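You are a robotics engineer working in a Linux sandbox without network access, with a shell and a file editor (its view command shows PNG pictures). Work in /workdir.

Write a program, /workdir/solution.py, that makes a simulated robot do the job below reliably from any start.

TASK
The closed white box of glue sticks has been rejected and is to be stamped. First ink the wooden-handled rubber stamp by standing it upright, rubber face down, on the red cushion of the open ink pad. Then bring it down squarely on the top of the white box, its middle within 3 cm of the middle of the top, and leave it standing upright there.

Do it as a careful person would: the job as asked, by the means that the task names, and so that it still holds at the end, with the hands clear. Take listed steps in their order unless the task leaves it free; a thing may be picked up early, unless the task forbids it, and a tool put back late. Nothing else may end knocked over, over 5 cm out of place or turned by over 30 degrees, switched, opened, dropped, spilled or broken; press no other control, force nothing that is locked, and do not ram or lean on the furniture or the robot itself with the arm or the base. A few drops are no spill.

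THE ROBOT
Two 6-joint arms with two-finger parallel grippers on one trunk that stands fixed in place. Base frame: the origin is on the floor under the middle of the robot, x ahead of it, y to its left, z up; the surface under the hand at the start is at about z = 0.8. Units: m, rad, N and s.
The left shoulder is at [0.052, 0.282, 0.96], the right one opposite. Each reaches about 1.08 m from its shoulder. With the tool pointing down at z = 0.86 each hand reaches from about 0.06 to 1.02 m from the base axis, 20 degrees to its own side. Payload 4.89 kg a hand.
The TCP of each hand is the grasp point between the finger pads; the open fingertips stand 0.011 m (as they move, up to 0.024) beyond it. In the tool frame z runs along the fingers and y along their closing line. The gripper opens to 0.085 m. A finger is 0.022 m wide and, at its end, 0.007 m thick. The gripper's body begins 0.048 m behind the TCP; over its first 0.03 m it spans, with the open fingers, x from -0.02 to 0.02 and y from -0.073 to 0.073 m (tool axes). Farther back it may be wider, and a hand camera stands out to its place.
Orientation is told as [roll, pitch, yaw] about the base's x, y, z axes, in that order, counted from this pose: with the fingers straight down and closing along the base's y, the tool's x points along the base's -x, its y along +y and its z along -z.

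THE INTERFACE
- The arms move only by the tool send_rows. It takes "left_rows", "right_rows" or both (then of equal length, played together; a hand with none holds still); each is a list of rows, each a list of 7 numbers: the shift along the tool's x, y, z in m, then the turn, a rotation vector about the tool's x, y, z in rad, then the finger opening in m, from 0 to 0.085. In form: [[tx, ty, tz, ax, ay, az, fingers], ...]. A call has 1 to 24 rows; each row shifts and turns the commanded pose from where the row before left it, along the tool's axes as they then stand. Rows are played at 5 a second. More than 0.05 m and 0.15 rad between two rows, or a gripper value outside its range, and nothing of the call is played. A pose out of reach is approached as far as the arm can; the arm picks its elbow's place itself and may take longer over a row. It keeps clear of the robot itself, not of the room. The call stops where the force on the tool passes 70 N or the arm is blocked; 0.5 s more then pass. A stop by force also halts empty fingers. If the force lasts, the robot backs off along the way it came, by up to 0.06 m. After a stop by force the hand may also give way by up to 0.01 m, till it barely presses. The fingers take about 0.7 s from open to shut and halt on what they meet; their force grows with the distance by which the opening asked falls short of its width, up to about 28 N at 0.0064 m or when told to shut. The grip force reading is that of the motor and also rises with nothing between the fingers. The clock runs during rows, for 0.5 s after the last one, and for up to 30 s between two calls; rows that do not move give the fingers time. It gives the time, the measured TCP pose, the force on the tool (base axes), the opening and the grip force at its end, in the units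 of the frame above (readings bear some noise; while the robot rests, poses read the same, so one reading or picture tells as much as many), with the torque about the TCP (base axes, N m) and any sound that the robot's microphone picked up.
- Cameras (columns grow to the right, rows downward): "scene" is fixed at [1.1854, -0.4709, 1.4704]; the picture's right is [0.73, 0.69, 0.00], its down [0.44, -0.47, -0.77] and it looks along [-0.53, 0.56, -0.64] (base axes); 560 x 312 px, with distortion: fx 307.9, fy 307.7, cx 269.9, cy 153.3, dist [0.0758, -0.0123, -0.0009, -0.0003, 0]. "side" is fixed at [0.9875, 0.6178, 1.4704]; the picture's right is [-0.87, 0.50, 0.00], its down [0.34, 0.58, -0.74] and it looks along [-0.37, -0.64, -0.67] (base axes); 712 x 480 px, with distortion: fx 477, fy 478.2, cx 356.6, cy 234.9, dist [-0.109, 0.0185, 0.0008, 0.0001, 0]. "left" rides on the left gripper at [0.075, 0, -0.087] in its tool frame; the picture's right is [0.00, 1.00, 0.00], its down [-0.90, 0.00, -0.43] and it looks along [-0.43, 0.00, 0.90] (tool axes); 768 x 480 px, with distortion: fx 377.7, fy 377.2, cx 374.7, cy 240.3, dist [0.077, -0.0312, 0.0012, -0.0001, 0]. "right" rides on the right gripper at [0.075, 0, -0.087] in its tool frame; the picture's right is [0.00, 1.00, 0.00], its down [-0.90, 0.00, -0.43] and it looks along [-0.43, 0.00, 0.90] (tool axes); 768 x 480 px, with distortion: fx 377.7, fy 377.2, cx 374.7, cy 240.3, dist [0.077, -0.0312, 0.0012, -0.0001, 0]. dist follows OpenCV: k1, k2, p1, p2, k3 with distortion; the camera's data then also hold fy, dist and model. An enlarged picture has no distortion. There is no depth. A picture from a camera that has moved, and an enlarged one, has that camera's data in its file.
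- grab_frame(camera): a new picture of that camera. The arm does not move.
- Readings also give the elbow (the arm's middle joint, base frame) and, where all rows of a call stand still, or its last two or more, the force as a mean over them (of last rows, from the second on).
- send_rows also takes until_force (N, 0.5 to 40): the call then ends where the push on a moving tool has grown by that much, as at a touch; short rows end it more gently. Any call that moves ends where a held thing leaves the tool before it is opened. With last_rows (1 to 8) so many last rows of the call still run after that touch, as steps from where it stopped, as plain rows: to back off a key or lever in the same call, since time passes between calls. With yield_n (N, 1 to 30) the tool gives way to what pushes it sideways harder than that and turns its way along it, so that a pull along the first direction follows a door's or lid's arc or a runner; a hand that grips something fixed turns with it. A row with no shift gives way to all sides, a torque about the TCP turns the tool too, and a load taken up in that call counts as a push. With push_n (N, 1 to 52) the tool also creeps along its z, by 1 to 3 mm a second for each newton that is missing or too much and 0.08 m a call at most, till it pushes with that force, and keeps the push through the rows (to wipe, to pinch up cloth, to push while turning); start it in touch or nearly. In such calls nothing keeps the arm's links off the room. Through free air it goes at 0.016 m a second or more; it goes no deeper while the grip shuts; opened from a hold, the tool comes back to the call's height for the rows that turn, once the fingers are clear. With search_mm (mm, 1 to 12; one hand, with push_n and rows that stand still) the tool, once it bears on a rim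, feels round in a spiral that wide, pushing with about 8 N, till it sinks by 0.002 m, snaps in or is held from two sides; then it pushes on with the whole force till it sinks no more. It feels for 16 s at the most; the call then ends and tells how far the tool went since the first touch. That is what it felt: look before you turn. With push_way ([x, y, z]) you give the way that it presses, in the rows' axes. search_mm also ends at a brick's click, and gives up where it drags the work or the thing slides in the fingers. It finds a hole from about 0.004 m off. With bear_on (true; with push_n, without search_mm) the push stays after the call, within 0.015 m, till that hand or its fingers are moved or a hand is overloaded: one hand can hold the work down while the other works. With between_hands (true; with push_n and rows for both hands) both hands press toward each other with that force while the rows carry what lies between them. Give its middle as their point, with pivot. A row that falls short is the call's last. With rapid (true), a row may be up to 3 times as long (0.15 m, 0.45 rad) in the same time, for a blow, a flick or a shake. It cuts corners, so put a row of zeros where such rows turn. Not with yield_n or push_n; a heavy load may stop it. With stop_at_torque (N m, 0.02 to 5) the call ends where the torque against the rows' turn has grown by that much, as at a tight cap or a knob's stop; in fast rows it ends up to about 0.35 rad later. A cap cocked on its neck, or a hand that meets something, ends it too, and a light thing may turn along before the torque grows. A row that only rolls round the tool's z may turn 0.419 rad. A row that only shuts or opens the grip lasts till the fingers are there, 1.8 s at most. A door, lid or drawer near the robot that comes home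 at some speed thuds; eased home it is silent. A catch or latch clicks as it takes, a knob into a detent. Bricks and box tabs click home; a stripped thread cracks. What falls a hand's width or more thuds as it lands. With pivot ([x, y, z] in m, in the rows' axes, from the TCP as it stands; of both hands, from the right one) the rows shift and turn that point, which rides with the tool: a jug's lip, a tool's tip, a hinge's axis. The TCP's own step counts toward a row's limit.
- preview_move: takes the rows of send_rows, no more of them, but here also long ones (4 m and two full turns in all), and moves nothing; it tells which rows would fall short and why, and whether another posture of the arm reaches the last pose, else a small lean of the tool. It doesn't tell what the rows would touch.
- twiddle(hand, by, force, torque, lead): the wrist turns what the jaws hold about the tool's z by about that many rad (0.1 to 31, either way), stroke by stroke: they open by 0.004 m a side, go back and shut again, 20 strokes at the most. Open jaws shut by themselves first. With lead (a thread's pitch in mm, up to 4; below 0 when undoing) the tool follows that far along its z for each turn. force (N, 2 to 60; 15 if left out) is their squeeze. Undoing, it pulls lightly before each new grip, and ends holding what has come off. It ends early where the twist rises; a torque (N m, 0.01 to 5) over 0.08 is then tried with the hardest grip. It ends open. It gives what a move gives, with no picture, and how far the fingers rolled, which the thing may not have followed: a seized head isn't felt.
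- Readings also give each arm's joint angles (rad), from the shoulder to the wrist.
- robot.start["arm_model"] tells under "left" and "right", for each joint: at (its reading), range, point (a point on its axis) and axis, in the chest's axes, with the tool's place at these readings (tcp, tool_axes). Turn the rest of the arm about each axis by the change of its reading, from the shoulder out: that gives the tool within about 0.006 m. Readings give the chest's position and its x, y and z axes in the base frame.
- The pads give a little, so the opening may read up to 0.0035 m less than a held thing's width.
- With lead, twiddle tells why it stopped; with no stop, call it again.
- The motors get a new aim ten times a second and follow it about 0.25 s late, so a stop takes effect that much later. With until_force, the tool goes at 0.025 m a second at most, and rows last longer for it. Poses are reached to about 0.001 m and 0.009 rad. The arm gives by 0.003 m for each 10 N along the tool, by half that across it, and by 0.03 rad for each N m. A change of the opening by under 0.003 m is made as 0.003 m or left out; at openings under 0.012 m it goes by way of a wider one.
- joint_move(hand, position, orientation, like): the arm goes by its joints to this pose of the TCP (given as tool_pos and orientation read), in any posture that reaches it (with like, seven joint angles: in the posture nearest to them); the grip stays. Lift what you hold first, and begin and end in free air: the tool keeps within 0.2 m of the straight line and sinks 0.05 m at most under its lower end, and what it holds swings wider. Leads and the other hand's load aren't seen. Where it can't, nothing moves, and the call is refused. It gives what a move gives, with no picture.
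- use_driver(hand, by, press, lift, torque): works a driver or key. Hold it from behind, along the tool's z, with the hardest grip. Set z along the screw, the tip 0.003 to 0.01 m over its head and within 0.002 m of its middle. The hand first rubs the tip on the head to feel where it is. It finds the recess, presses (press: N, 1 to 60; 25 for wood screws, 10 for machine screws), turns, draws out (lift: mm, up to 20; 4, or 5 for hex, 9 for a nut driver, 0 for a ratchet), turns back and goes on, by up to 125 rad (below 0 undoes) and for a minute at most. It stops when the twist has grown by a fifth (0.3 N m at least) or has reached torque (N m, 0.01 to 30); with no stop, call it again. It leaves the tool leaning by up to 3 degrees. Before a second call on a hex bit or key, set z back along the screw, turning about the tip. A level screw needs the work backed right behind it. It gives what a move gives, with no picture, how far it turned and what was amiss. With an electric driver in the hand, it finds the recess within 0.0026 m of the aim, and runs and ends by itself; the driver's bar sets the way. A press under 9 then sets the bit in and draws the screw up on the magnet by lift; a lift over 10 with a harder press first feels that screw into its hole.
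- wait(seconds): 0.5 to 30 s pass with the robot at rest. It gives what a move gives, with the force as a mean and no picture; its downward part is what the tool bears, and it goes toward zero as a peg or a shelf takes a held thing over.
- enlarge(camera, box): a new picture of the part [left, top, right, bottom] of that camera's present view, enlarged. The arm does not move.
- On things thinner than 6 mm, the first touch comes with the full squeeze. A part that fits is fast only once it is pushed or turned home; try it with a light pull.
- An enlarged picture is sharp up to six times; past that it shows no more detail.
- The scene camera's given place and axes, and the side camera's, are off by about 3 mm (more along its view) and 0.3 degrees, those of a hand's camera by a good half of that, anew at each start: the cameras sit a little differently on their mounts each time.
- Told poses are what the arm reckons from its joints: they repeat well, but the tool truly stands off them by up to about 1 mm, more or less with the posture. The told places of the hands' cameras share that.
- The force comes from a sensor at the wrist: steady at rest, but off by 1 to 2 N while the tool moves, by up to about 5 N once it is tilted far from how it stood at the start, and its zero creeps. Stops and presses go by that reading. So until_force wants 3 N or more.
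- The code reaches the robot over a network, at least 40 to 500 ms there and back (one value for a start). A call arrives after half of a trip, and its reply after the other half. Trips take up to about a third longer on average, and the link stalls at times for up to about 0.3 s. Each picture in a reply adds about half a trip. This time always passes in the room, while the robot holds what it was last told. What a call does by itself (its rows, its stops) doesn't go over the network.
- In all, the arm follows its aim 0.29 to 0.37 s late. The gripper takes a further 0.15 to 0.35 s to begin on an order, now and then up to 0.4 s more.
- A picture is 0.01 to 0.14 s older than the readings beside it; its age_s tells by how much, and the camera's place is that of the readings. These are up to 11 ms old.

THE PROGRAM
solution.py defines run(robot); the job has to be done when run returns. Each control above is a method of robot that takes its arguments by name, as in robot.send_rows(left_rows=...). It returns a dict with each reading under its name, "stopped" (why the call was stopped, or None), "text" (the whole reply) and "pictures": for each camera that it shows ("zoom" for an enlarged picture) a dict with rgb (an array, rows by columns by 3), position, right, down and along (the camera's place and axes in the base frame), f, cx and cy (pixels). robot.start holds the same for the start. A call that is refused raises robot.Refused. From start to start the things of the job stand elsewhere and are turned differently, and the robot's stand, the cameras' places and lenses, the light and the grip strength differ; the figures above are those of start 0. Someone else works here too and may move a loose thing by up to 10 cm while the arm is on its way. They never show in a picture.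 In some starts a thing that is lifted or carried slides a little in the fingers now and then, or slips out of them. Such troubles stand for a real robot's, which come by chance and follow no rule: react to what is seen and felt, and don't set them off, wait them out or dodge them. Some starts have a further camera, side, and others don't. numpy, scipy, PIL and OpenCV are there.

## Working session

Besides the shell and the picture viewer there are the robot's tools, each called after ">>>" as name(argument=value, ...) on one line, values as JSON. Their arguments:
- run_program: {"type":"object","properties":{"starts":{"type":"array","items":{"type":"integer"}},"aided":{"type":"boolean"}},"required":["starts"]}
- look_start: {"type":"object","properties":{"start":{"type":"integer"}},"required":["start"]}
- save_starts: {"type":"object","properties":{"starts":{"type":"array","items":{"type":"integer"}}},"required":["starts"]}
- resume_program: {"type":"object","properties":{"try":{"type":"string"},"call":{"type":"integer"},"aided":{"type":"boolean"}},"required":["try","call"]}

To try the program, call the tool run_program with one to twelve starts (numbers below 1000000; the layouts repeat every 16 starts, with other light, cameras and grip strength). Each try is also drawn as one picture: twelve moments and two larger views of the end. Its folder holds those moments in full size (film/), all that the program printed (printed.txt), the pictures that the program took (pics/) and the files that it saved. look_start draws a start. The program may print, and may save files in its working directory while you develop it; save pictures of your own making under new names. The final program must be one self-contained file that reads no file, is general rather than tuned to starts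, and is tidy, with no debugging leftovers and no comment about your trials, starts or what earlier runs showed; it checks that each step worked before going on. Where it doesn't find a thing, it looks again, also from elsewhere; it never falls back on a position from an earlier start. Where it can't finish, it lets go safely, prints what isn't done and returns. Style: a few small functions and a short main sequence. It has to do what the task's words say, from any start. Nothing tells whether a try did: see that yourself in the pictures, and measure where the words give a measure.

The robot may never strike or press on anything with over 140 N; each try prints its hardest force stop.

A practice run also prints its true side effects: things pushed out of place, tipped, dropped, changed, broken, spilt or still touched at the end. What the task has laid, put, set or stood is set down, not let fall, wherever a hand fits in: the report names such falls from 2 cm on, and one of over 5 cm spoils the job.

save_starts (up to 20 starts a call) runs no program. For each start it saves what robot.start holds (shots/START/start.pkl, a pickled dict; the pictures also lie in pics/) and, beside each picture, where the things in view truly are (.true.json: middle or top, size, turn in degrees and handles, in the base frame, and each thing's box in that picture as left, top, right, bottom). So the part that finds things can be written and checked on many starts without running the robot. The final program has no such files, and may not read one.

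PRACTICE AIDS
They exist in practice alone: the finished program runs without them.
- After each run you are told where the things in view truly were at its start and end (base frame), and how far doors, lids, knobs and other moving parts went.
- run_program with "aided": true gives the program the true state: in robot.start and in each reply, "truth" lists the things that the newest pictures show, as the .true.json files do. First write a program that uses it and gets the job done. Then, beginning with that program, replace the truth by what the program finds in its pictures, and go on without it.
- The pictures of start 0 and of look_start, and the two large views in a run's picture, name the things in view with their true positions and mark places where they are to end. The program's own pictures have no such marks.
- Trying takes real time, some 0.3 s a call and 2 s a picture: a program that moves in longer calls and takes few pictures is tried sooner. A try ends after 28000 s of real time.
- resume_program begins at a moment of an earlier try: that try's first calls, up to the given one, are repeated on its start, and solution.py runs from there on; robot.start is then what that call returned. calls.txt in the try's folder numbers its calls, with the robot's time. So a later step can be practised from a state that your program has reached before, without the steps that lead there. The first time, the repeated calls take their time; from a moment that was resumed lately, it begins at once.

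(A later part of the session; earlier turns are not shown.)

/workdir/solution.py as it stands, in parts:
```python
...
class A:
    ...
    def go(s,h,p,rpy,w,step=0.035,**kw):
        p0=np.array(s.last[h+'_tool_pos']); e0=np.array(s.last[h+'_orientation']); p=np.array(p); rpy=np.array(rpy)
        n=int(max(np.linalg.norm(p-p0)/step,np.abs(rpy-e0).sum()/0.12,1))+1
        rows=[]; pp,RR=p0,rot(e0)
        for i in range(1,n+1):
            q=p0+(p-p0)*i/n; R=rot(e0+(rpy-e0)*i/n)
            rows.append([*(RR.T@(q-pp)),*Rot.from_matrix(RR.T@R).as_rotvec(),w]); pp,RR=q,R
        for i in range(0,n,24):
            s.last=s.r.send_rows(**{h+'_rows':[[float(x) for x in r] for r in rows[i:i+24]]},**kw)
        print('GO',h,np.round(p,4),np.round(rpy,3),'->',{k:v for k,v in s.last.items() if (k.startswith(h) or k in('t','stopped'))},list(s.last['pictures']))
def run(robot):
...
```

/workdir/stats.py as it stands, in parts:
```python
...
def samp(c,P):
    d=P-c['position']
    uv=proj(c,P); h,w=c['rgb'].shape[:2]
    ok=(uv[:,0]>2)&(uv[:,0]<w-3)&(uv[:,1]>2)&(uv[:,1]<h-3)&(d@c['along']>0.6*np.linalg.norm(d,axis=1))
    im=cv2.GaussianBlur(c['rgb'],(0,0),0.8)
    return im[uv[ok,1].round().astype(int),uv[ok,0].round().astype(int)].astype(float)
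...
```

View /workdir/v/a.png

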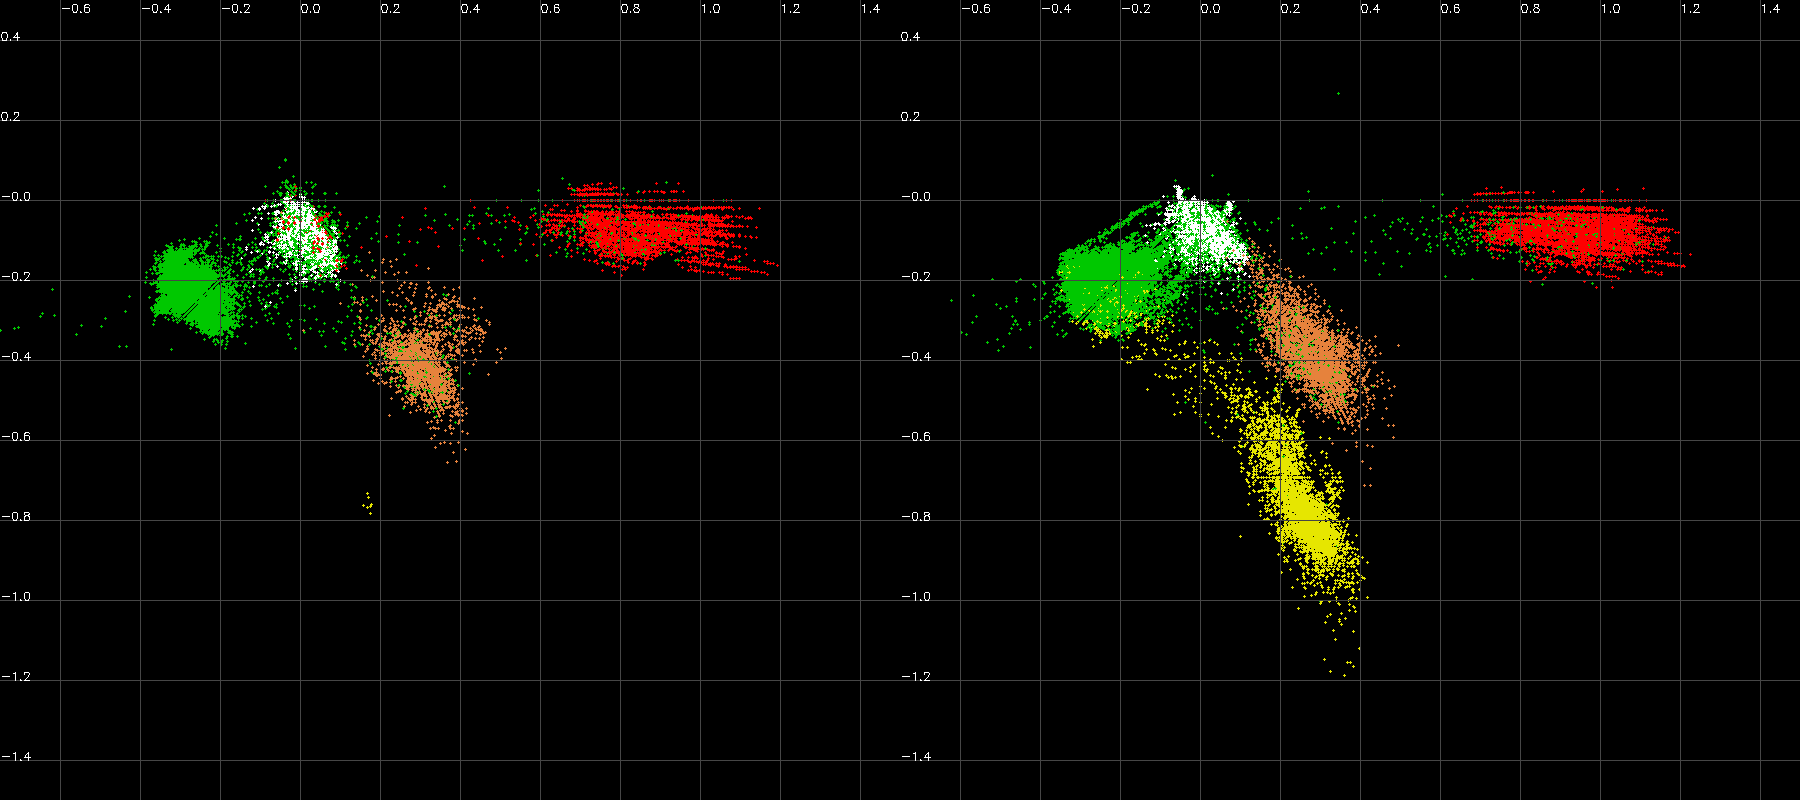

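```bash
cd /workdir; cat > core.py <<'E'
"""Ink the rubber stamp on the red cushion, then stamp the white box and leave the stamp on it.

Poses are 4 x 4 matrices in the base frame. The stamp's origin is the middle of its rubber face,
the pad's and the box's the middle of their tops. A hand's pose is the identity when its fingers
point straight down and close along y. A grasp is the hand's pose in the stamp's frame.
"""
from collections import namedtuple

import cv2
import numpy as np
from numpy.linalg import inv, norm
from scipy import ndimage
from scipy.optimize import minimize
from scipy.spatial.transform import Rotation

BENCH = 0.80                    # height of the work surface
WORK_AREA = np.array([[0.55, -0.60], [1.35, 0.70]])
CUSHION = (0.096, 0.058, 0.014)  # length, width, height of the top above the bench
CARTON = (0.140, 0.115, 0.060)
FACE = (0.057, 0.027)           # the stamp's rubber face
KNOB = 0.061                    # height of the knob's widest part above the face
OPEN, SHUT = 0.085, 0.0
STAND_OFF, HOVER = 0.08, 0.03   # distances kept before taking the stamp and before pressing it
PRESS = 8.0                     # N
LOOKOUTS = ((0.62, 0.38, 1.18, -0.45, -0.70),   # x, y, z, pitch, yaw of the left hand;
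            (0.72, 0.20, 1.20, -0.30, -0.30),   # the right hand mirrors it
            (0.70, 0.42, 1.16, -0.30, 0.00))


class Stuck(Exception):
    """The job cannot go on."""


# ---------------------------------------------------------------- geometry

def frame(x=0.0, y=0.0, z=0.0, roll=0.0, pitch=0.0, yaw=0.0):
    """A pose, or an array of poses where the arguments are arrays."""
    values = np.stack(np.broadcast_arrays(x, y, z, roll, pitch, yaw), -1)
    flat = values.reshape(-1, 6)
    poses = np.tile(np.eye(4), (len(flat), 1, 1))
    poses[:, :3, 3] = flat[:, :3]
    poses[:, :3, :3] = Rotation.from_euler("xyz", flat[:, 3:]).as_matrix()
    return poses.reshape(values.shape[:-1] + (4, 4))


def frames(**ranges):
    """The poses for all combinations of the given values."""
    grids = np.meshgrid(*ranges.values(), indexing="ij")
    return frame(**{name: grid.ravel() for name, grid in zip(ranges, grids)})


def carried(pose, points):
    return points @ np.swapaxes(pose[..., :3, :3], -1, -2) + pose[..., None, :3, 3]


def tilt(pose):
    return np.arccos(np.clip(pose[..., 2, 2], -1, 1))


def apart(a, b):
    return norm(a[..., :3, 3] - b[..., :3, 3], axis=-1)


def turns(count):
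    return np.arange(count) * 2 * np.pi / count


def block(length, width, low, high):
    return np.array([(x * length, y * width, z)
                     for x in (-0.5, 0.5) for y in (-0.5, 0.5) for z in (low, high)])


def lathe(*rings):
    return np.array([(r * np.cos(a), r * np.sin(a), z) for z, r in rings for a in turns(12)])


def gap(pose, length, width, points):
    """How far points lie beside the rectangle at this pose (0 over it)."""
    local = (points - pose[:3, 3]) @ pose[:3, :2]
    return norm(np.maximum(np.abs(local) - (length / 2, width / 2), 0), axis=-1)


# ---------------------------------------------------------------- seeing

OTHER, GREEN, YELLOW, WOOD, RED, WHITE, HIDDEN = range(7)

# parts: convex point sets. votes: what a pixel of each colour within the outline counts for.
# rests: the poses in which the thing can lie still, but for x, y and yaw.
Thing = namedtuple("Thing", "parts colour votes rests")
STAMP_PARTS = [block(0.061, 0.031, 0.003, 0.017), lathe((0.017, 0.009), (0.033, 0.0075)),
               lathe((0.033, 0.0075), (0.053, 0.0142), (KNOB, 0.016), (0.068, 0.0145), (0.078, 0))]
STAMP_RESTS = [frame(z=BENCH + level) @ attitude for level in (0, CUSHION[2], CARTON[2])
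               for attitude in (frame(), frame(y=0.035, z=0.016, roll=np.pi / 2),
                                frame(x=-0.033, z=0.035, pitch=1.88))]
THINGS = {
    "pad": Thing([block(*CUSHION[:2], 0, 0)], RED, (-1, -1, -1, 0, 1, -0.5, 0),
                 [frame(z=BENCH + CUSHION[2])]),
    "box": Thing([block(*CARTON[:2], -CARTON[2], 0)], WHITE, (-0.3, -1, -1, 0, -1, 1, 0),
                 [frame(z=BENCH + CARTON[2])]),
    "stamp": Thing(STAMP_PARTS, WOOD, (-0.2, -1, -1, 1, -0.6, -0.2, 0), STAMP_RESTS),
}
BALL = lathe(*[(np.sin(a), np.cos(a)) for a in np.linspace(-1.4, 1.4, 6)])


def classify(rgb):
    """The colour class of each pixel, from ratios that change little with the light."""
    smooth = cv2.GaussianBlur(rgb.astype(np.float32), (0, 0), 0.8) + 4
    red, green, blue = np.log(smooth).transpose(2, 0, 1)
    tint, warmth, level = red + blue - 2 * green, red - blue, smooth.max(axis=2)
    classes = ((OTHER, (level < 35) | (warmth < -0.4)),
               (RED, (tint > 0.38) & (warmth > 0.5)),
               (GREEN, (tint < -0.26) & (warmth < 0.35)),
               (YELLOW, tint < -0.32),
               (WOOD, (warmth > 0.38) & (tint < 0.38)),
               (WHITE, (level > 90) & (tint < 0.2)))
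    return np.select([test for _, test in classes], [name for name, _ in classes]).astype(np.uint8)


class View:
    """A picture as undistorted colour classes, with the robot's own parts marked as hidden."""

    def __init__(self, picture, trust, spheres):
        lens = np.array([[picture["f"], 0, picture["cx"]],
                         [0, picture.get("fy", picture["f"]), picture["cy"]], [0, 0, 1]])
        self.size = picture["rgb"].shape[1::-1]
        self.eye, self.focal, self.trust = np.array(picture["position"]), picture["f"], trust
        self.matrix = lens @ [picture["right"], picture["down"], picture["along"]]
        maps = cv2.initUndistortRectifyMap(lens, np.array(picture.get("dist", np.zeros(5))), None,
                                           lens, self.size, cv2.CV_32FC1)
        self.colours = cv2.remap(classify(picture["rgb"]), *maps, cv2.INTER_NEAREST,
                                 borderValue=HIDDEN)
        for centre, radius in spheres:
            mask, colours = self.outline([centre + (radius + 0.005) * BALL])
            colours[(mask > 0) & np.isin(colours, (OTHER, WHITE))] = HIDDEN

    def project(self, points):
        """Pixels and depths."""
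        seen = (points - self.eye) @ self.matrix.T
        return seen[..., :2] / np.maximum(seen[..., 2:], 0.01), seen[..., 2]

    def outline(self, parts, margin=0):
        """The mask of convex parts within a window of the picture, and that window's colours."""
        pixels, depths = self.project(np.vstack(parts))
        low = np.clip(pixels.min(axis=0) - margin, 0, self.size).astype(int)
        high = np.clip(pixels.max(axis=0) + margin + 2, 0, self.size).astype(int)
        colours = self.colours[low[1]:high[1], low[0]:high[0]]
        mask = np.zeros(colours.shape, np.uint8)
        if mask.size and depths.min() > 0.01:
            for part in np.split(pixels - low, np.cumsum([len(part) for part in parts[:-1]])):
                cv2.fillConvexPoly(mask, cv2.convexHull(np.int32(16 * part)), 1, shift=4)
        return mask, colours

    def count(self, parts):
        """The number of pixels of each colour within the outline."""
        mask, colours = self.outline(parts)
        return np.bincount(colours[mask > 0], minlength=HIDDEN + 1)

    def weight(self, pose):
        """What one pixel on a thing at this pose counts for: more, by area, in a near view."""
        return self.trust * norm(pose[:3, 3] - self.eye) / self.focal ** 2

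    def rays(self, colour):
        """The directions to the largest patches of a colour that lie over the work area."""
        _, _, stats, middles = cv2.connectedComponentsWithStats(np.uint8(self.colours == colour))
        order = [n for n in np.argsort(-stats[:, 4]) if n and stats[n, 4] > 25]
        rays = np.c_[middles[order], np.ones(len(order))] @ inv(self.matrix).T
        return [ray for ray in rays if ray[2] < 0 and over_bench(self.meet(ray, BENCH + 0.03))][:4]

    def meet(self, ray, height):
        return self.eye + ray * (height - self.eye[2]) / ray[2]


def over_bench(point):
    return np.all((WORK_AREA[0] < point[:2]) & (point[:2] < WORK_AREA[1]))


def score(thing, views, pose, near):
    """How well the thing's outline at this pose, close to the pose `near`, covers its colour."""
    parts = [carried(pose, part) for part in thing.parts]
    return sum(view.weight(near) * (view.count(parts) @ thing.votes) for view in views)


def match(thing, views, pose):
    """The overlap, 0 to 1, of the outline and the colour patch; 0 if too little of it shows."""
    parts = [carried(pose, part) for part in thing.parts]
    against = np.maximum(-np.array(thing.votes), 0)
    hit = miss = shown = 0.0
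    for view in views:
        counts, weight = view.count(parts), view.weight(pose)
        reach = 0.012 * view.focal / norm(pose[:3, 3] - view.eye)
        around = np.sum(view.outline(parts, reach)[1] == thing.colour)
        hit += weight * counts[thing.colour]
        miss += weight * (counts @ against + around - counts[thing.colour])
        shown = max(shown, counts[thing.colour] * (0.012 / reach) ** 2)
    return hit / (hit + miss) if shown > 0.1 * np.ptp(np.vstack(thing.parts)[:, 0]) ** 2 else 0.0


def refine(thing, views, pose, free=False):
    """The best pose near this one: slid and turned on its support, or free in all six ways."""
    middle = frame(*carried(pose, np.vstack(thing.parts)).mean(axis=0))
    local = inv(middle) @ pose

    def moved(step):
        x, y, yaw, z, roll, pitch = np.r_[step, 0, 0, 0][:6] * (1, 1, 25, 1, 25, 25)
        return middle @ frame(x, y, z, roll, pitch, yaw) @ local

    step = np.zeros(6 if free else 3)
    for size in (0.008, -0.003):
        simplex = step + size * np.vstack([0 * step, np.eye(len(step))])
        step = minimize(lambda s: -score(thing, views, moved(s), pose), step, method="Nelder-Mead",
                        options={"initial_simplex": simplex, "xatol": 2e-4, "fatol": np.inf}).x
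    return moved(step)


def guesses(thing, views):
    """Resting poses of the thing on each patch of its colour."""
    for view in views:
        for ray in view.rays(thing.colour):
            for rest in thing.rests:
                height = carried(rest, np.vstack([p.mean(axis=0) for p in thing.parts]))[:, 2].mean()
                x, y, _ = view.meet(ray, height)
                yield from frame(x, y, yaw=turns(12)) @ rest


def locate(thing, views, before=None):
    """The thing's pose, or None if the views don't show it."""
    def merit(pose):
        return score(thing, views, pose, pose)

    starts = sorted(guesses(thing, views), key=merit, reverse=True)[:8]
    starts += [] if before is None else [before]
    best = max((refine(thing, views, pose) for pose in starts), key=merit, default=None)
    return best if best is not None and match(thing, views, best) > 0.5 else None


# ---------------------------------------------------------------- the arms

def hand_spheres(opening):
    """Fingers, body, camera and wrist as x, y, z, radius in the hand's frame."""
    finger = ((opening / 2 + 0.004, -0.002, 0.013), (opening / 2 + 0.010, 0.022, 0.016),
              (0.035 + opening / 4, 0.055, 0.022))
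    return np.array([(0, side * y, z, r) for y, z, r in finger for side in (-1, 1)]
                    + [(0, 0, 0.06, 0.025), (-0.075, 0, 0.1, 0.025), (0.05, 0, 0.09, 0.028)]
                    + [(0, 0, z, 0.043) for z in (0.1, 0.14, 0.18, 0.22, 0.26)])


class Arm:
    """One arm: its kinematics with the elbow up, and its moves."""

    def __init__(self, robot, name):
        self.robot, self.name, self.reading, self.opening = robot, name, robot.start, OPEN
        self.side = 1 if name == "left" else -1
        self.base = np.add(robot.start["chest position"], robot.start["arm_model"][name]["point"][0])

    @property
    def pose(self):
        return frame(*self.reading[self.name + "_tool_pos"], *self.reading[self.name + "_orientation"])

    @property
    def width(self):
        return self.reading[self.name + "_width"]

    @property
    def holding(self):
        return self.opening == SHUT and 0.012 < self.width < 0.04

    def posture(self, hands):
        """For hand poses: spare reach, wrist roll, heading of the arm, and points along it."""
        wrist = hands[..., :3, 3] + 0.2425 * hands[..., :3, 2]
        x, y, _ = np.moveaxis(wrist - self.base, -1, 0)
        heading = np.arctan2(y, x) + self.side * np.arcsin(0.134 / np.hypot(x, y))
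        across = np.stack([-np.sin(heading), np.cos(heading), 0 * heading], -1)
        link = np.cross(across, hands[..., :3, 2])
        link /= norm(link, axis=-1, keepdims=True) + 1e-9
        roll = np.arctan2(np.sum(hands[..., :3, 1] * link, -1), np.sum(hands[..., :3, 0] * link, -1))
        corner = wrist - 0.1 * link
        end = corner + self.side * 0.134 * across
        span = norm(end - self.base, axis=-1, keepdims=True)
        along = (end - self.base) / span
        foot = (0.425 ** 2 - 0.392 ** 2 + span ** 2) / (2 * span)
        elbow = self.base + foot * along + np.sqrt(np.maximum(0.425 ** 2 - foot ** 2, 0)) * np.cross(along, across)
        points = [(wrist + corner) / 2, corner, (corner + end) / 2]
        points += [end + share * (elbow - end) for share in np.linspace(0, 1, 8)]
        return 0.817 - span[..., 0], roll, heading, np.stack(points, -2)

    def spheres(self, hands, opening=OPEN):
        """Centres and radii of spheres that cover hand and forearm at these hand poses."""
        own, links = hand_spheres(opening), self.posture(hands)[3]
        return (np.concatenate([carried(hands, own[:, :3]), links], -2),
                np.r_[own[:, 3], np.full(links.shape[-2], 0.046)])

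    def coordinates(self, hand):
        """x, y, z, roll, pitch, yaw, with the yaw on the side that the wrist can turn to."""
        roll, pitch, yaw = Rotation.from_matrix(hand[:3, :3]).as_euler("xyz")
        heading = self.posture(hand)[2]
        return np.r_[hand[:3, 3], roll, pitch, heading + (yaw - heading + np.pi) % (2 * np.pi) - np.pi]

    def way(self, goal, rise=0.0, drop=0.0):
        """Coordinates that go up, across and down to the goal, drawn in where out of reach."""
        start, end, up = self.coordinates(self.pose), self.coordinates(goal), np.eye(6)[2]
        corners = (start, start + rise * up, end + drop * up, end)
        way = np.vstack([np.linspace(a, b, n) for a, b, n in zip(corners, corners[1:], (4, 32, 4))])
        spare = min(0.02, *self.posture(np.array([self.pose, goal]))[0])
        for _ in range(3):
            reach, _, heading, _ = self.posture(frame(*way.T))
            way[:, :2] -= (np.maximum(spare - reach, 0) * [np.cos(heading), np.sin(heading)]).T
        return way

    def send(self, rows, **options):
        """Play rows of shifts and turns; True unless the call was stopped."""
        rows = [[*map(float, row), self.opening] for row in rows]
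        self.reading = self.robot.send_rows(**{self.name + "_rows": rows}, **options)
        return self.reading["stopped"] is None

    def follow(self, way, pace, **options):
        """Go along a way at about `pace` m a row, easing in and out; True unless stopped."""
        steps = np.diff(way, axis=0)
        effort = np.maximum(norm(steps[:, :3], axis=1), np.abs(steps[:, 3:]).sum(axis=1) / 3.2)
        marks = np.r_[0, np.cumsum(effort / pace + 1e-9)]
        calls = int(marks[-1] // 21) + 1
        ease = (1 - np.cos(np.linspace(0, np.pi, int(marks[-1] / calls) + 3))) / 2
        for call in range(calls):
            at = (call + np.r_[ease, 1]) * marks[-1] / calls
            poses = frame(*[np.interp(at, marks, column) for column in way.T])
            moves = inv(poses[:-1]) @ poses[1:]
            rows = np.c_[moves[:, :3, 3], Rotation.from_matrix(moves[:, :3, :3]).as_rotvec()]
            if not self.send(rows * (-1, 1, -1, -1, 1, -1), **options):
                return False
        return True

    def move(self, goal, pace=0.01, **options):
        return self.follow(self.way(goal), pace, **options)

    def grip(self, opening):
        self.opening = opening
        self.send(np.zeros((2, 6)))


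# ---------------------------------------------------------------- the bench

class Bench:
    """The two arms and what the cameras last showed of the things and the clutter about them."""

    CELL = 0.01

    def __init__(self, robot):
        self.robot = robot
        self.arms = [Arm(robot, "left"), Arm(robot, "right")]
        self.fixed = [name for name in robot.start["pictures"] if name not in ("left", "right")]
        self.poses, self.distances = {}, None

    def views(self, cameras):
        spheres = [s for arm in self.arms for s in zip(*arm.spheres(arm.pose, arm.width))]
        return [View(self.robot.grab_frame(camera=name)["pictures"][name],
                     0.4 if name in self.fixed else 1.0, spheres) for name in cameras]

    def update(self, views, names):
        """Find the named things anew; returns the names of those that were found."""
        found = {name: locate(THINGS[name], views, self.poses.get(name)) for name in names}
        found = {name: pose for name, pose in found.items() if pose is not None}
        self.poses.update(found)
        return set(found)

    def park(self, lookout=LOOKOUTS[0]):
        x, y, z, pitch, yaw = lookout
        for arm in sorted(self.arms, key=lambda arm: arm.pose[2, 3]):
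            goal = frame(x, arm.side * y, z, 0, pitch, arm.side * yaw)
            if apart(arm.pose, goal) > 0.01:
                self.travel(arm, goal)

    def survey(self):
        """With both hands out of the way, find all things, from further lookouts if need be."""
        views, found = [], set()
        for lookout in LOOKOUTS:
            self.park(lookout)
            views += self.views(["left", "right"] + self.fixed)
            found |= self.update(views, set(THINGS) - found)
            if found == set(THINGS):
                self.map_clutter(views)
                return self.park()
        raise Stuck("cannot see the " + " or the ".join(sorted(set(THINGS) - found)))

    def map_clutter(self, views):
        """Count as clutter each low cell that no view shows the green bench through."""
        low, high = np.r_[WORK_AREA[0], BENCH], np.r_[WORK_AREA[1], BENCH + 0.2]
        cells = np.stack(np.meshgrid(*[np.arange(a, b, self.CELL) for a, b in zip(low, high)],
                                     indexing="ij"), -1)
        solid = (cells[..., 2] > BENCH + 0.005) & (cells[..., 2] < BENCH + 0.105)
        for view in views:
            clear = cv2.erode(np.uint8(view.colours == GREEN), np.ones((3, 3)))
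            pixels, _ = view.project(cells)
            solid &= ndimage.map_coordinates(clear, [pixels[..., 1], pixels[..., 0]], order=0) == 0
        tins = [gap(self.poses["pad"] @ frame(y=side * 0.036), 0.11, 0.144, cells) for side in (-1, 1)]
        solid &= max(tins, key=lambda tin: solid[tin == 0].sum()) > 0.015
        solid &= gap(self.poses["box"], *CARTON[:2], cells) > 0.02
        solid &= norm(cells - carried(self.poses["stamp"], np.array([0, 0, 0.035])), axis=-1) > 0.06
        self.distances = (ndimage.distance_transform_edt(~solid) - 0.5) * self.CELL

    def room(self, centres, radii):
        """The least distance from these spheres to the bench, the clutter, the pad and the box."""
        room = centres[..., 2] - BENCH
        if self.distances is not None:
            index = np.moveaxis(centres - np.r_[WORK_AREA[0], BENCH], -1, 0) / self.CELL
            room = np.minimum(room, ndimage.map_coordinates(self.distances, index, order=1, cval=1))
            for name, length, width in (("box", *CARTON[:2]), ("pad", 0.11, 0.215)):
                above = np.maximum(centres[..., 2] - self.poses[name][2, 3], 0)
                room = np.minimum(room, np.hypot(gap(self.poses[name], length, width, centres), above))
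        return (room - radii).min(axis=-1)

    def travel(self, arm, goal, grasp=None):
        """Take the hand to the goal by the lowest way that leaves room for it and what it holds."""
        def cost(lifts):
            hands = frame(*arm.way(goal, *lifts)[4:-4].T)
            room = self.room(*arm.spheres(hands))
            if grasp is not None:
                room = np.minimum(room, self.room(carried(hands @ inv(grasp), SOLE), 0.016))
            return sum(lifts) + 20 * max(0.025 - room.min(), 0)

        heights = np.arange(0, 0.16, 0.015)
        lifts = min(((rise, drop) for rise in heights for drop in heights), key=cost)
        return arm.follow(arm.way(goal, *lifts), 0.028 if grasp is None else 0.018)


SOLE = np.array([(x, 0, 0.016) for x in (-0.022, 0, 0.022)])


# ---------------------------------------------------------------- planning

def strain(bench, arm, hands):
    """How awkward hand poses are: tilted, stretched or cramped. Infinite where impossible."""
    reach, roll, _, _ = arm.posture(hands)
    possible = (reach > 0.003) & (np.abs(roll) < 2.85) & (tilt(hands) < 1.05)
    room = np.full(reach.shape, -1.0)
    room[possible] = bench.room(*arm.spheres(hands[possible]))
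    cost = (tilt(hands) ** 2 + 0.05 * np.abs(roll) + 2 * np.maximum(1 - reach / 0.04, 0) ** 2
            + 4 * np.maximum(1 - room / 0.025, 0) ** 2)
    return np.where(possible & (room > -0.005), cost, np.inf)


def grasps(stamp):
    """Grasps on the knob with a level closing line; on a lying stamp, square to its axis."""
    x, y, z = carried(stamp, np.array([0, 0, KNOB]))[0]
    pitches = np.radians(np.arange(-55, 56, 5))
    if tilt(stamp) < 0.8:
        hands = frames(x=x, y=y, z=z - 0.003, pitch=pitches, yaw=turns(24))
    else:
        yaws = np.arctan2(stamp[1, 2], stamp[0, 2]) + turns(2)
        hands = frames(x=x, y=y, z=z + 0.006, pitch=pitches, yaw=yaws) @ frame(z=0.008)
    return inv(stamp) @ hands


def spots(bench, goal):
    """Poses for the stamp on the pad or the box, and how far each falls short of the ideal."""
    if goal == "pad":
        shifts, yaws = (-0.006, 0, 0.006), np.add.outer(turns(2), (-0.2, -0.1, 0, 0.1, 0.2)).ravel()
    else:
        shifts, yaws = (-0.01, 0, 0.01), turns(24)
    local = frames(x=shifts, y=shifts, yaw=yaws)
    askew = np.abs(local[:, 0, 0] * local[:, 1, 0])
    return bench.poses[goal] @ local, 60 * norm(local[:, :2, 3], axis=1) + (3 if goal == "pad" else 0.6) * askew


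def free_spots(bench, attitudes):
    """Poses on free parts of the bench within reach of both hands, the nearest first."""
    places = frames(x=np.arange(0.76, 0.95, 0.03), y=np.arange(-0.3, 0.31, 0.04), z=BENCH)
    places = places[bench.room(places[:, None, :3, 3] + (0, 0, 0.05), 0) > 0.048]
    places = places[gap(bench.poses["pad"], 0.11, 0.215, places[:, :3, 3]) > 0.05]
    cost = 5 * apart(places, frame(0.76, 0, BENCH))
    best = np.argsort(cost)[:8]
    return (places[best, None] @ attitudes).reshape(-1, 4, 4), np.repeat(cost[best], len(attitudes))


def put_strain(bench, arm, hands):
    return strain(bench, arm, hands) + strain(bench, arm, frame(z=HOVER) @ hands)


Leg = namedtuple("Leg", "cost arm grasp spot")


def legs(bench, stamp, targets, penalties):
    """For each target that can be reached, the easiest way there in one grasp; the best first."""
    found = []
    for arm in bench.arms:
        options = grasps(stamp)
        taking = strain(bench, arm, stamp @ options) + strain(bench, arm, stamp @ options @ frame(z=STAND_OFF))
        options, taking = options[taking < np.inf], taking[taking < np.inf]
        if len(options):
            costs = taking + put_strain(bench, arm, targets[:, None] @ options) + penalties[:, None]
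            found += [Leg(row.min(), arm, options[row.argmin()], target)
                      for row, target in zip(costs, targets) if row.min() < np.inf]
    return sorted(found, key=lambda leg: leg.cost)


def plan(bench, goal):
    """The next leg, and where it ends: on the goal, or on the bench for a better grasp."""
    stamp, targets = bench.poses["stamp"], spots(bench, goal)
    direct = legs(bench, stamp, *targets)
    if direct:
        return direct[0], goal
    standing = legs(bench, stamp, *free_spots(bench, frame(yaw=turns(12))))
    for leg in standing[:40]:
        if legs(bench, leg.spot, *targets):
            return leg, None
    raise Stuck("no hand can bring the stamp to the " + goal)


# ---------------------------------------------------------------- handling

def take(bench, arm, grasp):
    """Close in on the stamp, looking at each step, and grip its knob; True if it is held."""
    expected = bench.poses["stamp"]
    if not bench.travel(arm, expected @ grasp @ frame(z=STAND_OFF)):
        return False
    hand = expected @ grasp
    for distance in (0.03, 0.0, None):
        found = bench.update(bench.views(["left", "right"]), THINGS)
        knob, aim = (pose @ frame(z=KNOB) for pose in (bench.poses["stamp"], expected))
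        if "stamp" not in found or apart(knob, aim) > 0.015:
            return False
        goal = frame(*(knob - aim)[:3, 3]) @ hand
        if distance is None and apart(goal, arm.pose) < 0.002:
            break
        if not arm.move(goal @ frame(z=distance or 0), until_force=10):
            return False
    arm.grip(SHUT)
    return arm.holding


def held_grasp(arm, view, grasp):
    """The grasp as the hand's camera shows it now."""
    stamp = refine(THINGS["stamp"], [view], arm.pose @ inv(grasp), free=True)
    return inv(stamp) @ arm.pose if match(THINGS["stamp"], [view], stamp) > 0.4 else grasp


def press(arm, goal):
    """Lower the held stamp till it touches near the goal, and press; True if all was as expected."""
    touched = not arm.move(frame(z=-0.008) @ goal, pace=0.0012, until_force=4)
    if not (touched and arm.holding and abs(arm.pose[2, 3] - goal[2, 3]) < 0.007):
        return False
    down = -arm.pose[2, :3] * (-1, 1, -1)
    arm.send(np.zeros((6, 6)), push_n=PRESS, push_way=down.tolist())
    return arm.holding


def put(bench, arm, spot, goal):
    """Carry the stamp to the spot, following its goal if that moves, and press it down there."""
    grasp = inv(bench.poses["stamp"]) @ arm.pose
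    local = inv(bench.poses[goal]) @ spot if goal else None
    bench.travel(arm, frame(z=HOVER) @ spot @ grasp, grasp)
    for height in (0.012, None):
        if not arm.holding:
            return False
        views = bench.views(["left", "right"])
        grasp = held_grasp(arm, views[arm.side < 0], grasp)
        bench.update(views, ("pad", "box"))
        spot = bench.poses[goal] @ local if goal else spot
        if height:
            arm.move(frame(z=height) @ spot @ grasp)
    return press(arm, spot @ grasp)


def withdraw(arm):
    arm.grip(OPEN)
    arm.move(arm.pose @ frame(z=STAND_OFF), pace=0.015)


def stands_on(bench, goal):
    local = inv(bench.poses[goal]) @ bench.poses["stamp"]
    if tilt(local) > 0.1 or abs(local[2, 3]) > 0.006:
        return False
    if goal == "box":
        return norm(local[:2, 3]) < 0.022
    return gap(frame(), *CUSHION[:2], carried(local, block(*FACE, 0, 0))).max() < 0.002


def stamp_on(bench, goal):
    """Press the stamp on the goal and leave it standing there."""
    for _ in range(8):
        leg, end = plan(bench, goal)
        pressed = take(bench, leg.arm, leg.grasp) and put(bench, leg.arm, leg.spot, end)
        withdraw(leg.arm)
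        bench.survey()
        if pressed and end == goal and stands_on(bench, goal):
            return
    raise Stuck("the stamp would not stand on the " + goal)


def run(robot):
    bench = Bench(robot)
    try:
        bench.survey()
        stamp_on(bench, "pad")
        stamp_on(bench, "box")
        print("Done: the stamp is inked and stands on the white box.")
    except Stuck as why:
        print("Not done:", why)
E
cat > hooks.py <<'E'


# ================= development hooks
import pickle as _pk, time as _tm
_LOG=[]; _R={}
def _truth(r):
    th=r.get('truth'); T={}
    for t in th or []:
        if t['name']=='rubber stamp': T['stamp']=t
        if t['name']=='despatch pad': T['pad']=t
        if t['name']=='inner box' and t['centre'][1]>-0.33: T['box']=t
    return T
def _fmt(p):
    if p is None: return 'None'
    return '(%.4f %.4f %.4f yaw %.1f tilt %.1f)'%(*p[:3,3],np.degrees(np.arctan2(p[1,0],p[0,0])),np.degrees(tilt(p)))
def _err(name,p):
    t=_R.get('T',{}).get(name)
    if t is None or p is None: return ''
    mid={'stamp':0.039,'pad':0,'box':-0.03}[name]
    e=(p@frame(z=mid))[:3,3]-(t.get('centre') or t['top'])
    dy=(np.degrees(np.arctan2(p[1,0],p[0,0]))-t['yaw']+90)%180-90
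    return 'ERR %s mm yaw %.1f truetilt %s'%(np.round(e*1000,1),dy,t.get('tilt'))
class _Rob:
    def __init__(s,r): s.r=r; s.start=r.start; s.Refused=r.Refused; s.n=0; _R['T']=_truth(r.start)
    def grab_frame(s,**k):
        r=s.r.grab_frame(**k); s.n+=1; _R['T'].update(_truth(r))
        b=_R['bench']
        _LOG.append(dict(call=s.n,cam=k['camera'],pic=r['pictures'][k['camera']],truth=dict(_R['T']),group=_R['g'],read={a.name:{q:v for q,v in a.reading.items() if q not in('pictures','text')} for a in b.arms},opening={a.name:a.opening for a in b.arms},poses=dict(b.poses)))
        return r
    def send_rows(s,**k):
        r=s.r.send_rows(**k); s.n+=1; _R['T'].update(_truth(r))
        h='left' if 'left_rows' in k else 'right'
        print('  #%d t=%.1f %s n=%d %s pos %s ori %s F %s w %.4f el %.2f j6 %.2f %s'%(s.n,r['t'],h[0],len(k[h+'_rows']),{a:b for a,b in k.items() if a in('until_force','push_n')} or '',r[h+'_tool_pos'],r[h+'_orientation'],r[h+'_force'],r[h+'_width'],r[h+'_joint angles'][3],r[h+'_joint angles'][6],(r['stopped'] or '')[:110]))
        extra=[l for l in r['text'].split('\n') if not l.startswith(('t:','left','right','chest','stopped'))]
        if extra: print('     TEXT',extra)
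        return r
    def __getattr__(s,n): return getattr(s.r,n)
def _wrap():
    g=globals()
    v0=Bench.views
    def views(self,c): _R['bench']=self; _R['g']=_R.get('g',0)+1; return v0(self,c)
    Bench.views=views
    l0=locate
    def loc(thing,views,*a,**k):
        t=_tm.process_time(); p=l0(thing,views,*a,**k); name=[n for n in THINGS if THINGS[n] is thing][0]
        print('   g%d %-5s %s m=%.2f %.1fs %s'%(_R['g'],name,_fmt(p),match(thing,views,p) if p is not None else 0,_tm.process_time()-t,_err(name,p))); return p
    g['locate']=loc
    h0=held_grasp
    def hg(arm,view,grasp):
        r=h0(arm,view,grasp); p=arm.pose@inv(r); _LOG[-1]['grasp']=grasp
        print('   g%d HELD %s m=%.2f was %s %s'%(_R['g'],_fmt(p),match(THINGS['stamp'],[view],p),_fmt(arm.pose@inv(grasp)),_err('stamp',p)),'| prior',_err('stamp',arm.pose@inv(grasp))); return r
    g['held_grasp']=hg
    p0=plan
    def pl(bench,goal):
        t=_tm.process_time(); leg,end=p0(bench,goal); a=bench.poses['stamp']@leg.grasp; b=leg.spot@leg.grasp
        print('PLAN',goal,'->',end,leg.arm.name,'cost %.2f'%leg.cost,'pick',leg.arm.coordinates(a).round(3),'put',leg.arm.coordinates(b).round(3),'slack',leg.arm.posture(np.array([a,b]))[0].round(3),'room',bench.room(*leg.arm.spheres(np.array([a,b]))).round(3),'%.1fs'%(_tm.process_time()-t)); return leg,end
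    g['plan']=pl
    for n in ('take','put','press','stands_on'):
        def mk(n,f):
            def w(*a,**k):
                r=f(*a,**k); print('STEP',n,r); return r
            return w
        g[n]=mk(n,g[n])
_wrap()
_run=run
def run(robot):
    try: _run(_Rob(robot))
    finally: _pk.dump(_LOG,open('log.pkl','wb'))
E
cat core.py hooks.py > solution.py; python3 -c "
import solution as S, numpy as np, data
class R: pass
r=R(); r.start=data.start(0)
a=S.Arm(r,'left'); print(a.posture(a.pose)[:3],a.posture(a.pose)[3][-1], r.start['left_elbow'])
print(a.posture(S.frame(0.8811, 0.0629, 0.9747,0.001, 0.508, 2.604)))
a=S.Arm(r,'right'); print(a.posture(a.pose)[:3],a.posture(a.pose)[3][-1], r.start['right_elbow'])
"
```

```text
(np.float64(0.2775933501353286), np.float64(-0.055400455281700525), np.float64(-0.05340057510357826)) [0.01234143 0.42245276 1.38240037] [0.0119, 0.4159, 1.382]
(np.float64(0.11519287219970464), np.float64(-2.85972509438358), np.float64(-0.2176036707996286), array([[0.73673324, 0.13305691, 1.16322718],
       [0.69356282, 0.14260209, 1.13987757],
       [0.70802747, 0.20802207, 1.13987757],
       [0.72249213, 0.27344205, 1.13987757],
       [0.6703037 , 0.28498115, 1.15658734],
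       [0.61811526, 0.29652026, 1.17329711],
       [0.56592683, 0.30805936, 1.19000688],
       [0.51373839, 0.31959846, 1.20671665],
       [0.46154996, 0.33113757, 1.22342642],
       [0.40936152, 0.34267667, 1.24013619],
       [0.35717309, 0.35421577, 1.25684596]]))
(np.float64(0.19992117790432007), np.float64(-0.006042042873231115), np.float64(-0.0040420549570429065)) [ 0.16354195 -0.42051812  1.3723191 ] [0.1628, -0.413, 1.3719]
```

>>> run_program(starts=[0,12], aided=true)

```text
start 0: the program ran to its end; ended at 421 s after 145 calls; force stops 0; side effects: despatch stamp tipped; despatch stamp was dropped, not set down; rubber stamp was let fall 7 cm into its place; picture: runs/005_start0/film.png
truly, at the start (base frame, m): rubber stamp middle [0.934, 0.272, 0.839], turned -90.0 degrees; despatch pad top [0.881, 0.063, 0.814], turned 88.0 degrees; inner box middle [0.845, -0.161, 0.83], turned -43.0 degrees; inner box middle [0.82, -0.45, 0.83], turned -91.0 degrees
truly, at the end (base frame, m): rubber stamp middle [0.791, 0.364, 0.816], turned -94.0 degrees; despatch pad top [0.881, 0.063, 0.814], turned 88.0 degrees; inner box middle [0.845, -0.161, 0.83], turned -43.0 degrees; glue stick middle [0.832, 0.43, 0.852], turned 66.0 degrees; glue stick middle [0.84, 0.375, 0.852], turned 76.0 degrees; glue stick middle [0.794, 0.54, 0.852], turned 75.0 degrees; inner box middle [0.82, -0.45, 0.83], turned -91.0 degrees; glue stick middle [0.849, 0.485, 0.852], turned 27.0 degrees; glue stick middle [0.808, 0.595, 0.852], turned 75.0 degrees
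truly, parts that move: boxing table second drawer slides from 0 (shut) to 330 (open) mm: -0 at the start, -0 to -0 on the way, -0 at the end
w 0.0309 el 0.04 j6 0.17 
  #127 t=380.9 r n=23 {'until_force': 4} pos [0.7684, 0.2682, 0.9232] ori [0.051, -0.348, 0.443] F [1.7, -0.9, -2.2] w 0.0309 el 0.02 j6 0.18 
  #128 t=384.0 r n=23 {'until_force': 4} pos [0.7667, 0.2725, 0.9226] ori [0.054, -0.356, 0.415] F [1.1, 0.1, -1.6] w 0.0309 el 0.02 j6 0.22 
  #129 t=386.4 r n=23 {'until_force': 4} pos [0.7655, 0.2755, 0.9219] ori [0.057, -0.363, 0.398] F [1.3, -0.2, -1.8] w 0.0309 el 0.02 j6 0.24 
  #130 t=388.9 r n=23 {'until_force': 4} pos [0.7632, 0.2788, 0.921] ori [0.067, -0.365, 0.379] F [1.3, -0.5, -2.3] w 0.0309 el 0.02 j6 0.26 
  #131 t=391.4 r n=23 {'until_force': 4} pos [0.7615, 0.282, 0.9211] ori [0.068, -0.372, 0.363] F [1.8, -0.3, -1.6] w 0.0309 el 0.02 j6 0.28 
  #132 t=393.8 r n=23 {'until_force': 4} pos [0.7602, 0.285, 0.9211] ori [0.072, -0.379, 0.344] F [1.5, -0.1, -2.2] w 0.0309 el 0.05 j6 0.30 
  #133 t=396.3 r n=23 {'until_force': 4} pos [0.7573, 0.288, 0.9205] ori [0.074, -0.381, 0.325] F [1.0, -0.4, -2.5] w 0.0309 el 0.02 j6 0.32 
  #134 t=398.8 r n=23 {'until_force': 4} pos [0.7553, 0.291, 0.921] ori [0.077, -0.387, 0.307] F [1.9, -0.1, -2.6] w 0.0309 el 0.06 j6 0.34 
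  #135 t=401.5 r n=23 {'until_force': 4} pos [0.752, 0.2949, 0.9205] ori [0.085, -0.384, 0.286] F [1.3, 0.3, -2.8] w 0.0309 el 0.03 j6 0.37 
  #136 t=404.2 r n=23 {'until_force': 4} pos [0.7482, 0.2992, 0.9202] ori [0.089, -0.391, 0.259] F [1.5, 0.0, -2.4] w 0.0309 el 0.04 j6 0.40 
  #137 t=406.9 r n=23 {'until_force': 4} pos [0.744, 0.3027, 0.9196] ori [0.091, -0.393, 0.241] F [1.3, -0.6, -2.0] w 0.0309 el 0.02 j6 0.42 
STEP press False
STEP put False
  #138 t=408.9 r n=2  pos [0.7443, 0.303, 0.9197] ori [0.093, -0.395, 0.236] F [1.2, -0.3, -1.9] w 0.0853 el 0.02 j6 0.43 
  #139 t=411.4 r n=8  pos [0.7165, 0.2892, 0.9939] ori [0.093, -0.395, 0.236] F [1.5, 0.0, -2.2] w 0.0853 el 0.34 j6 0.44 
  #140 t=415.5 r n=15  pos [0.6679, -0.0463, 1.0861] ori [0.05, -0.422, 0.47] F [1.3, -0.2, -2.1] w 0.0853 el 1.52 j6 -0.13 
  #141 t=419.4 r n=15  pos [0.6191, -0.3805, 1.1797] ori [0.0, -0.452, 0.695] F [2.3, 0.3, -1.9] w 0.0853 el 1.67 j6 -0.99 
   g19 box   (0.8431 -0.1631 0.8600 yaw 138.7 tilt 0.0) m=0.91 0.3s ERR [-1.9 -2.1  0. ] mm yaw 1.7 truetilt 0
   g19 stamp (0.7468 0.3671 0.8160 yaw 85.8 tilt 90.0) m=0.65 0.7s ERR [-5.3  0.2  0. ] mm yaw -0.2 truetilt 89
   g19 pad   (0.8779 0.0625 0.8140 yaw 87.9 tilt 0.0) m=0.90 0.2s ERR [-3.1 -0.5  0. ] mm yaw -0.1 truetilt None
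Not done: no hand can bring the stamp to the box

start 12: the program ran to its end; ended at 315 s after 101 calls; force stops 0; side effects: despatch stamp tipped; picture: runs/005_start12/film.png
truly, at the start (base frame, m): rubber stamp middle [0.897, 0.213, 0.839], turned -90.0 degrees; despatch pad top [1.091, 0.181, 0.814], turned 107.0 degrees; inner box middle [0.958, -0.147, 0.83], turned -86.0 degrees; glue stick middle [0.89, 0.375, 0.852], turned 66.0 degrees; glue stick middle [0.882, 0.43, 0.852], turned 66.0 degrees; glue stick middle [0.844, 0.54, 0.852], turned 75.0 degrees; glue stick middle [0.899, 0.485, 0.852], turned 27.0 degrees
truly, at the end (base frame, m): rubber stamp middle [0.953, 0.285, 0.816], turned -35.0 degrees; despatch pad top [1.091, 0.181, 0.814], turned 107.0 degrees; inner box middle [0.958, -0.147, 0.83], turned -86.0 degrees; glue stick middle [0.882, 0.43, 0.852], turned 66.0 degrees; glue stick middle [0.89, 0.375, 0.852], turned 66.0 degrees; glue stick middle [0.844, 0.54, 0.852], turned 75.0 degrees; inner box middle [0.87, -0.45, 0.83], turned -91.0 degrees; glue stick middle [0.899, 0.485, 0.852], turned 27.0 degrees
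truly, parts that move: boxing table second drawer slides from 0 (shut) to 330 (open) mm: -0 at the start, -0 to -0 on the way, -0 at the end
 [0.3, 0.4, -0.4] w 0.0304 el 0.02 j6 -2.12 
  #84 t=254.9 l n=23 {'until_force': 4} pos [0.9323, 0.1992, 0.9407] ori [0.194, -0.922, -1.976] F [-0.9, 0.9, -0.8] w 0.0304 el 0.04 j6 -2.17 
  #85 t=261.2 l n=23 {'until_force': 4} pos [0.9289, 0.1995, 0.9354] ori [0.208, -0.908, -2.016] F [-1.3, 0.6, -0.8] w 0.0304 el 0.03 j6 -2.20 
  #86 t=266.9 l n=23 {'until_force': 4} pos [0.9254, 0.2001, 0.9303] ori [0.237, -0.89, -2.073] F [-1.1, 0.2, -1.0] w 0.0304 el 0.06 j6 -2.25 
  #87 t=272.3 l n=23 {'until_force': 4} pos [0.9217, 0.2014, 0.9258] ori [0.244, -0.873, -2.11] F [-1.3, 0.5, -1.2] w 0.0304 el 0.03 j6 -2.28 
  #88 t=277.7 l n=23 {'until_force': 4} pos [0.9179, 0.2029, 0.9201] ori [0.253, -0.853, -2.149] F [-0.7, 0.7, -0.6] w 0.0304 el 0.07 j6 -2.31 
  #89 t=283.1 l n=23 {'until_force': 4} pos [0.914, 0.2038, 0.9151] ori [0.263, -0.836, -2.189] F [-1.5, 0.0, -0.8] w 0.0304 el 0.08 j6 -2.35 
  #90 t=288.6 l n=23 {'until_force': 4} pos [0.9104, 0.2045, 0.9108] ori [0.269, -0.817, -2.225] F [-0.8, 0.1, -0.6] w 0.0304 el 0.04 j6 -2.38 
  #91 t=294.1 l n=23 {'until_force': 4} pos [0.9073, 0.2068, 0.9053] ori [0.279, -0.791, -2.274] F [-1.3, 0.3, -0.5] w 0.0304 el 0.02 j6 -2.42 
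  #92 t=299.7 l n=23 {'until_force': 4} pos [0.9037, 0.2088, 0.9008] ori [0.285, -0.775, -2.313] F [-0.6, 0.4, -1.0] w 0.0304 el 0.02 j6 -2.46 
  #93 t=302.3 l n=23 {'until_force': 4} pos [0.902, 0.2102, 0.8988] ori [0.278, -0.764, -2.319] F [-0.5, 0.4, -0.8] w 0.0000 el 0.07 j6 -2.46 stopped in row 10 (left hand): the held thing left the tool; the commanded pose is now the measured one
STEP press False
STEP put False
  #94 t=304.4 l n=2  pos [0.9021, 0.2104, 0.8989] ori [0.278, -0.763, -2.318] F [-0.4, 0.2, -0.7] w 0.0847 el 0.07 j6 -2.46 
  #95 t=305.8 l n=8  pos [0.9025, 0.2154, 0.904] ori [0.279, -0.761, -2.318] F [-1.4, 0.0, -0.8] w 0.0847 el 0.02 j6 -2.47 
  #96 t=310.8 l n=15  pos [0.7665, 0.2944, 1.0515] ori [0.15, -0.613, -1.544] F [-0.4, -0.2, -0.8] w 0.0847 el 1.42 j6 -1.70 
  #97 t=314.6 l n=15  pos [0.6187, 0.3803, 1.1793] ori [-0.002, -0.455, -0.698] F [0.3, 0.6, -0.2] w 0.0847 el 1.67 j6 -1.00 
   g13 box   (0.9595 -0.1455 0.8600 yaw 93.7 tilt 0.0) m=0.91 0.3s ERR [1.5 1.5 0. ] mm yaw -0.3 truetilt 0
   g13 stamp (0.9315 0.2527 0.8160 yaw 144.4 tilt 90.0) m=0.81 0.6s ERR [ 1.3 -0.7  0. ] mm yaw -0.6 truetilt 89
   g13 pad   (1.0898 0.1807 0.8140 yaw 107.0 tilt 0.0) m=0.92 0.2s ERR [-1.2 -0.3  0. ] mm yaw 0.0 truetilt None
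Not done: no hand can bring the stamp to the pad
```

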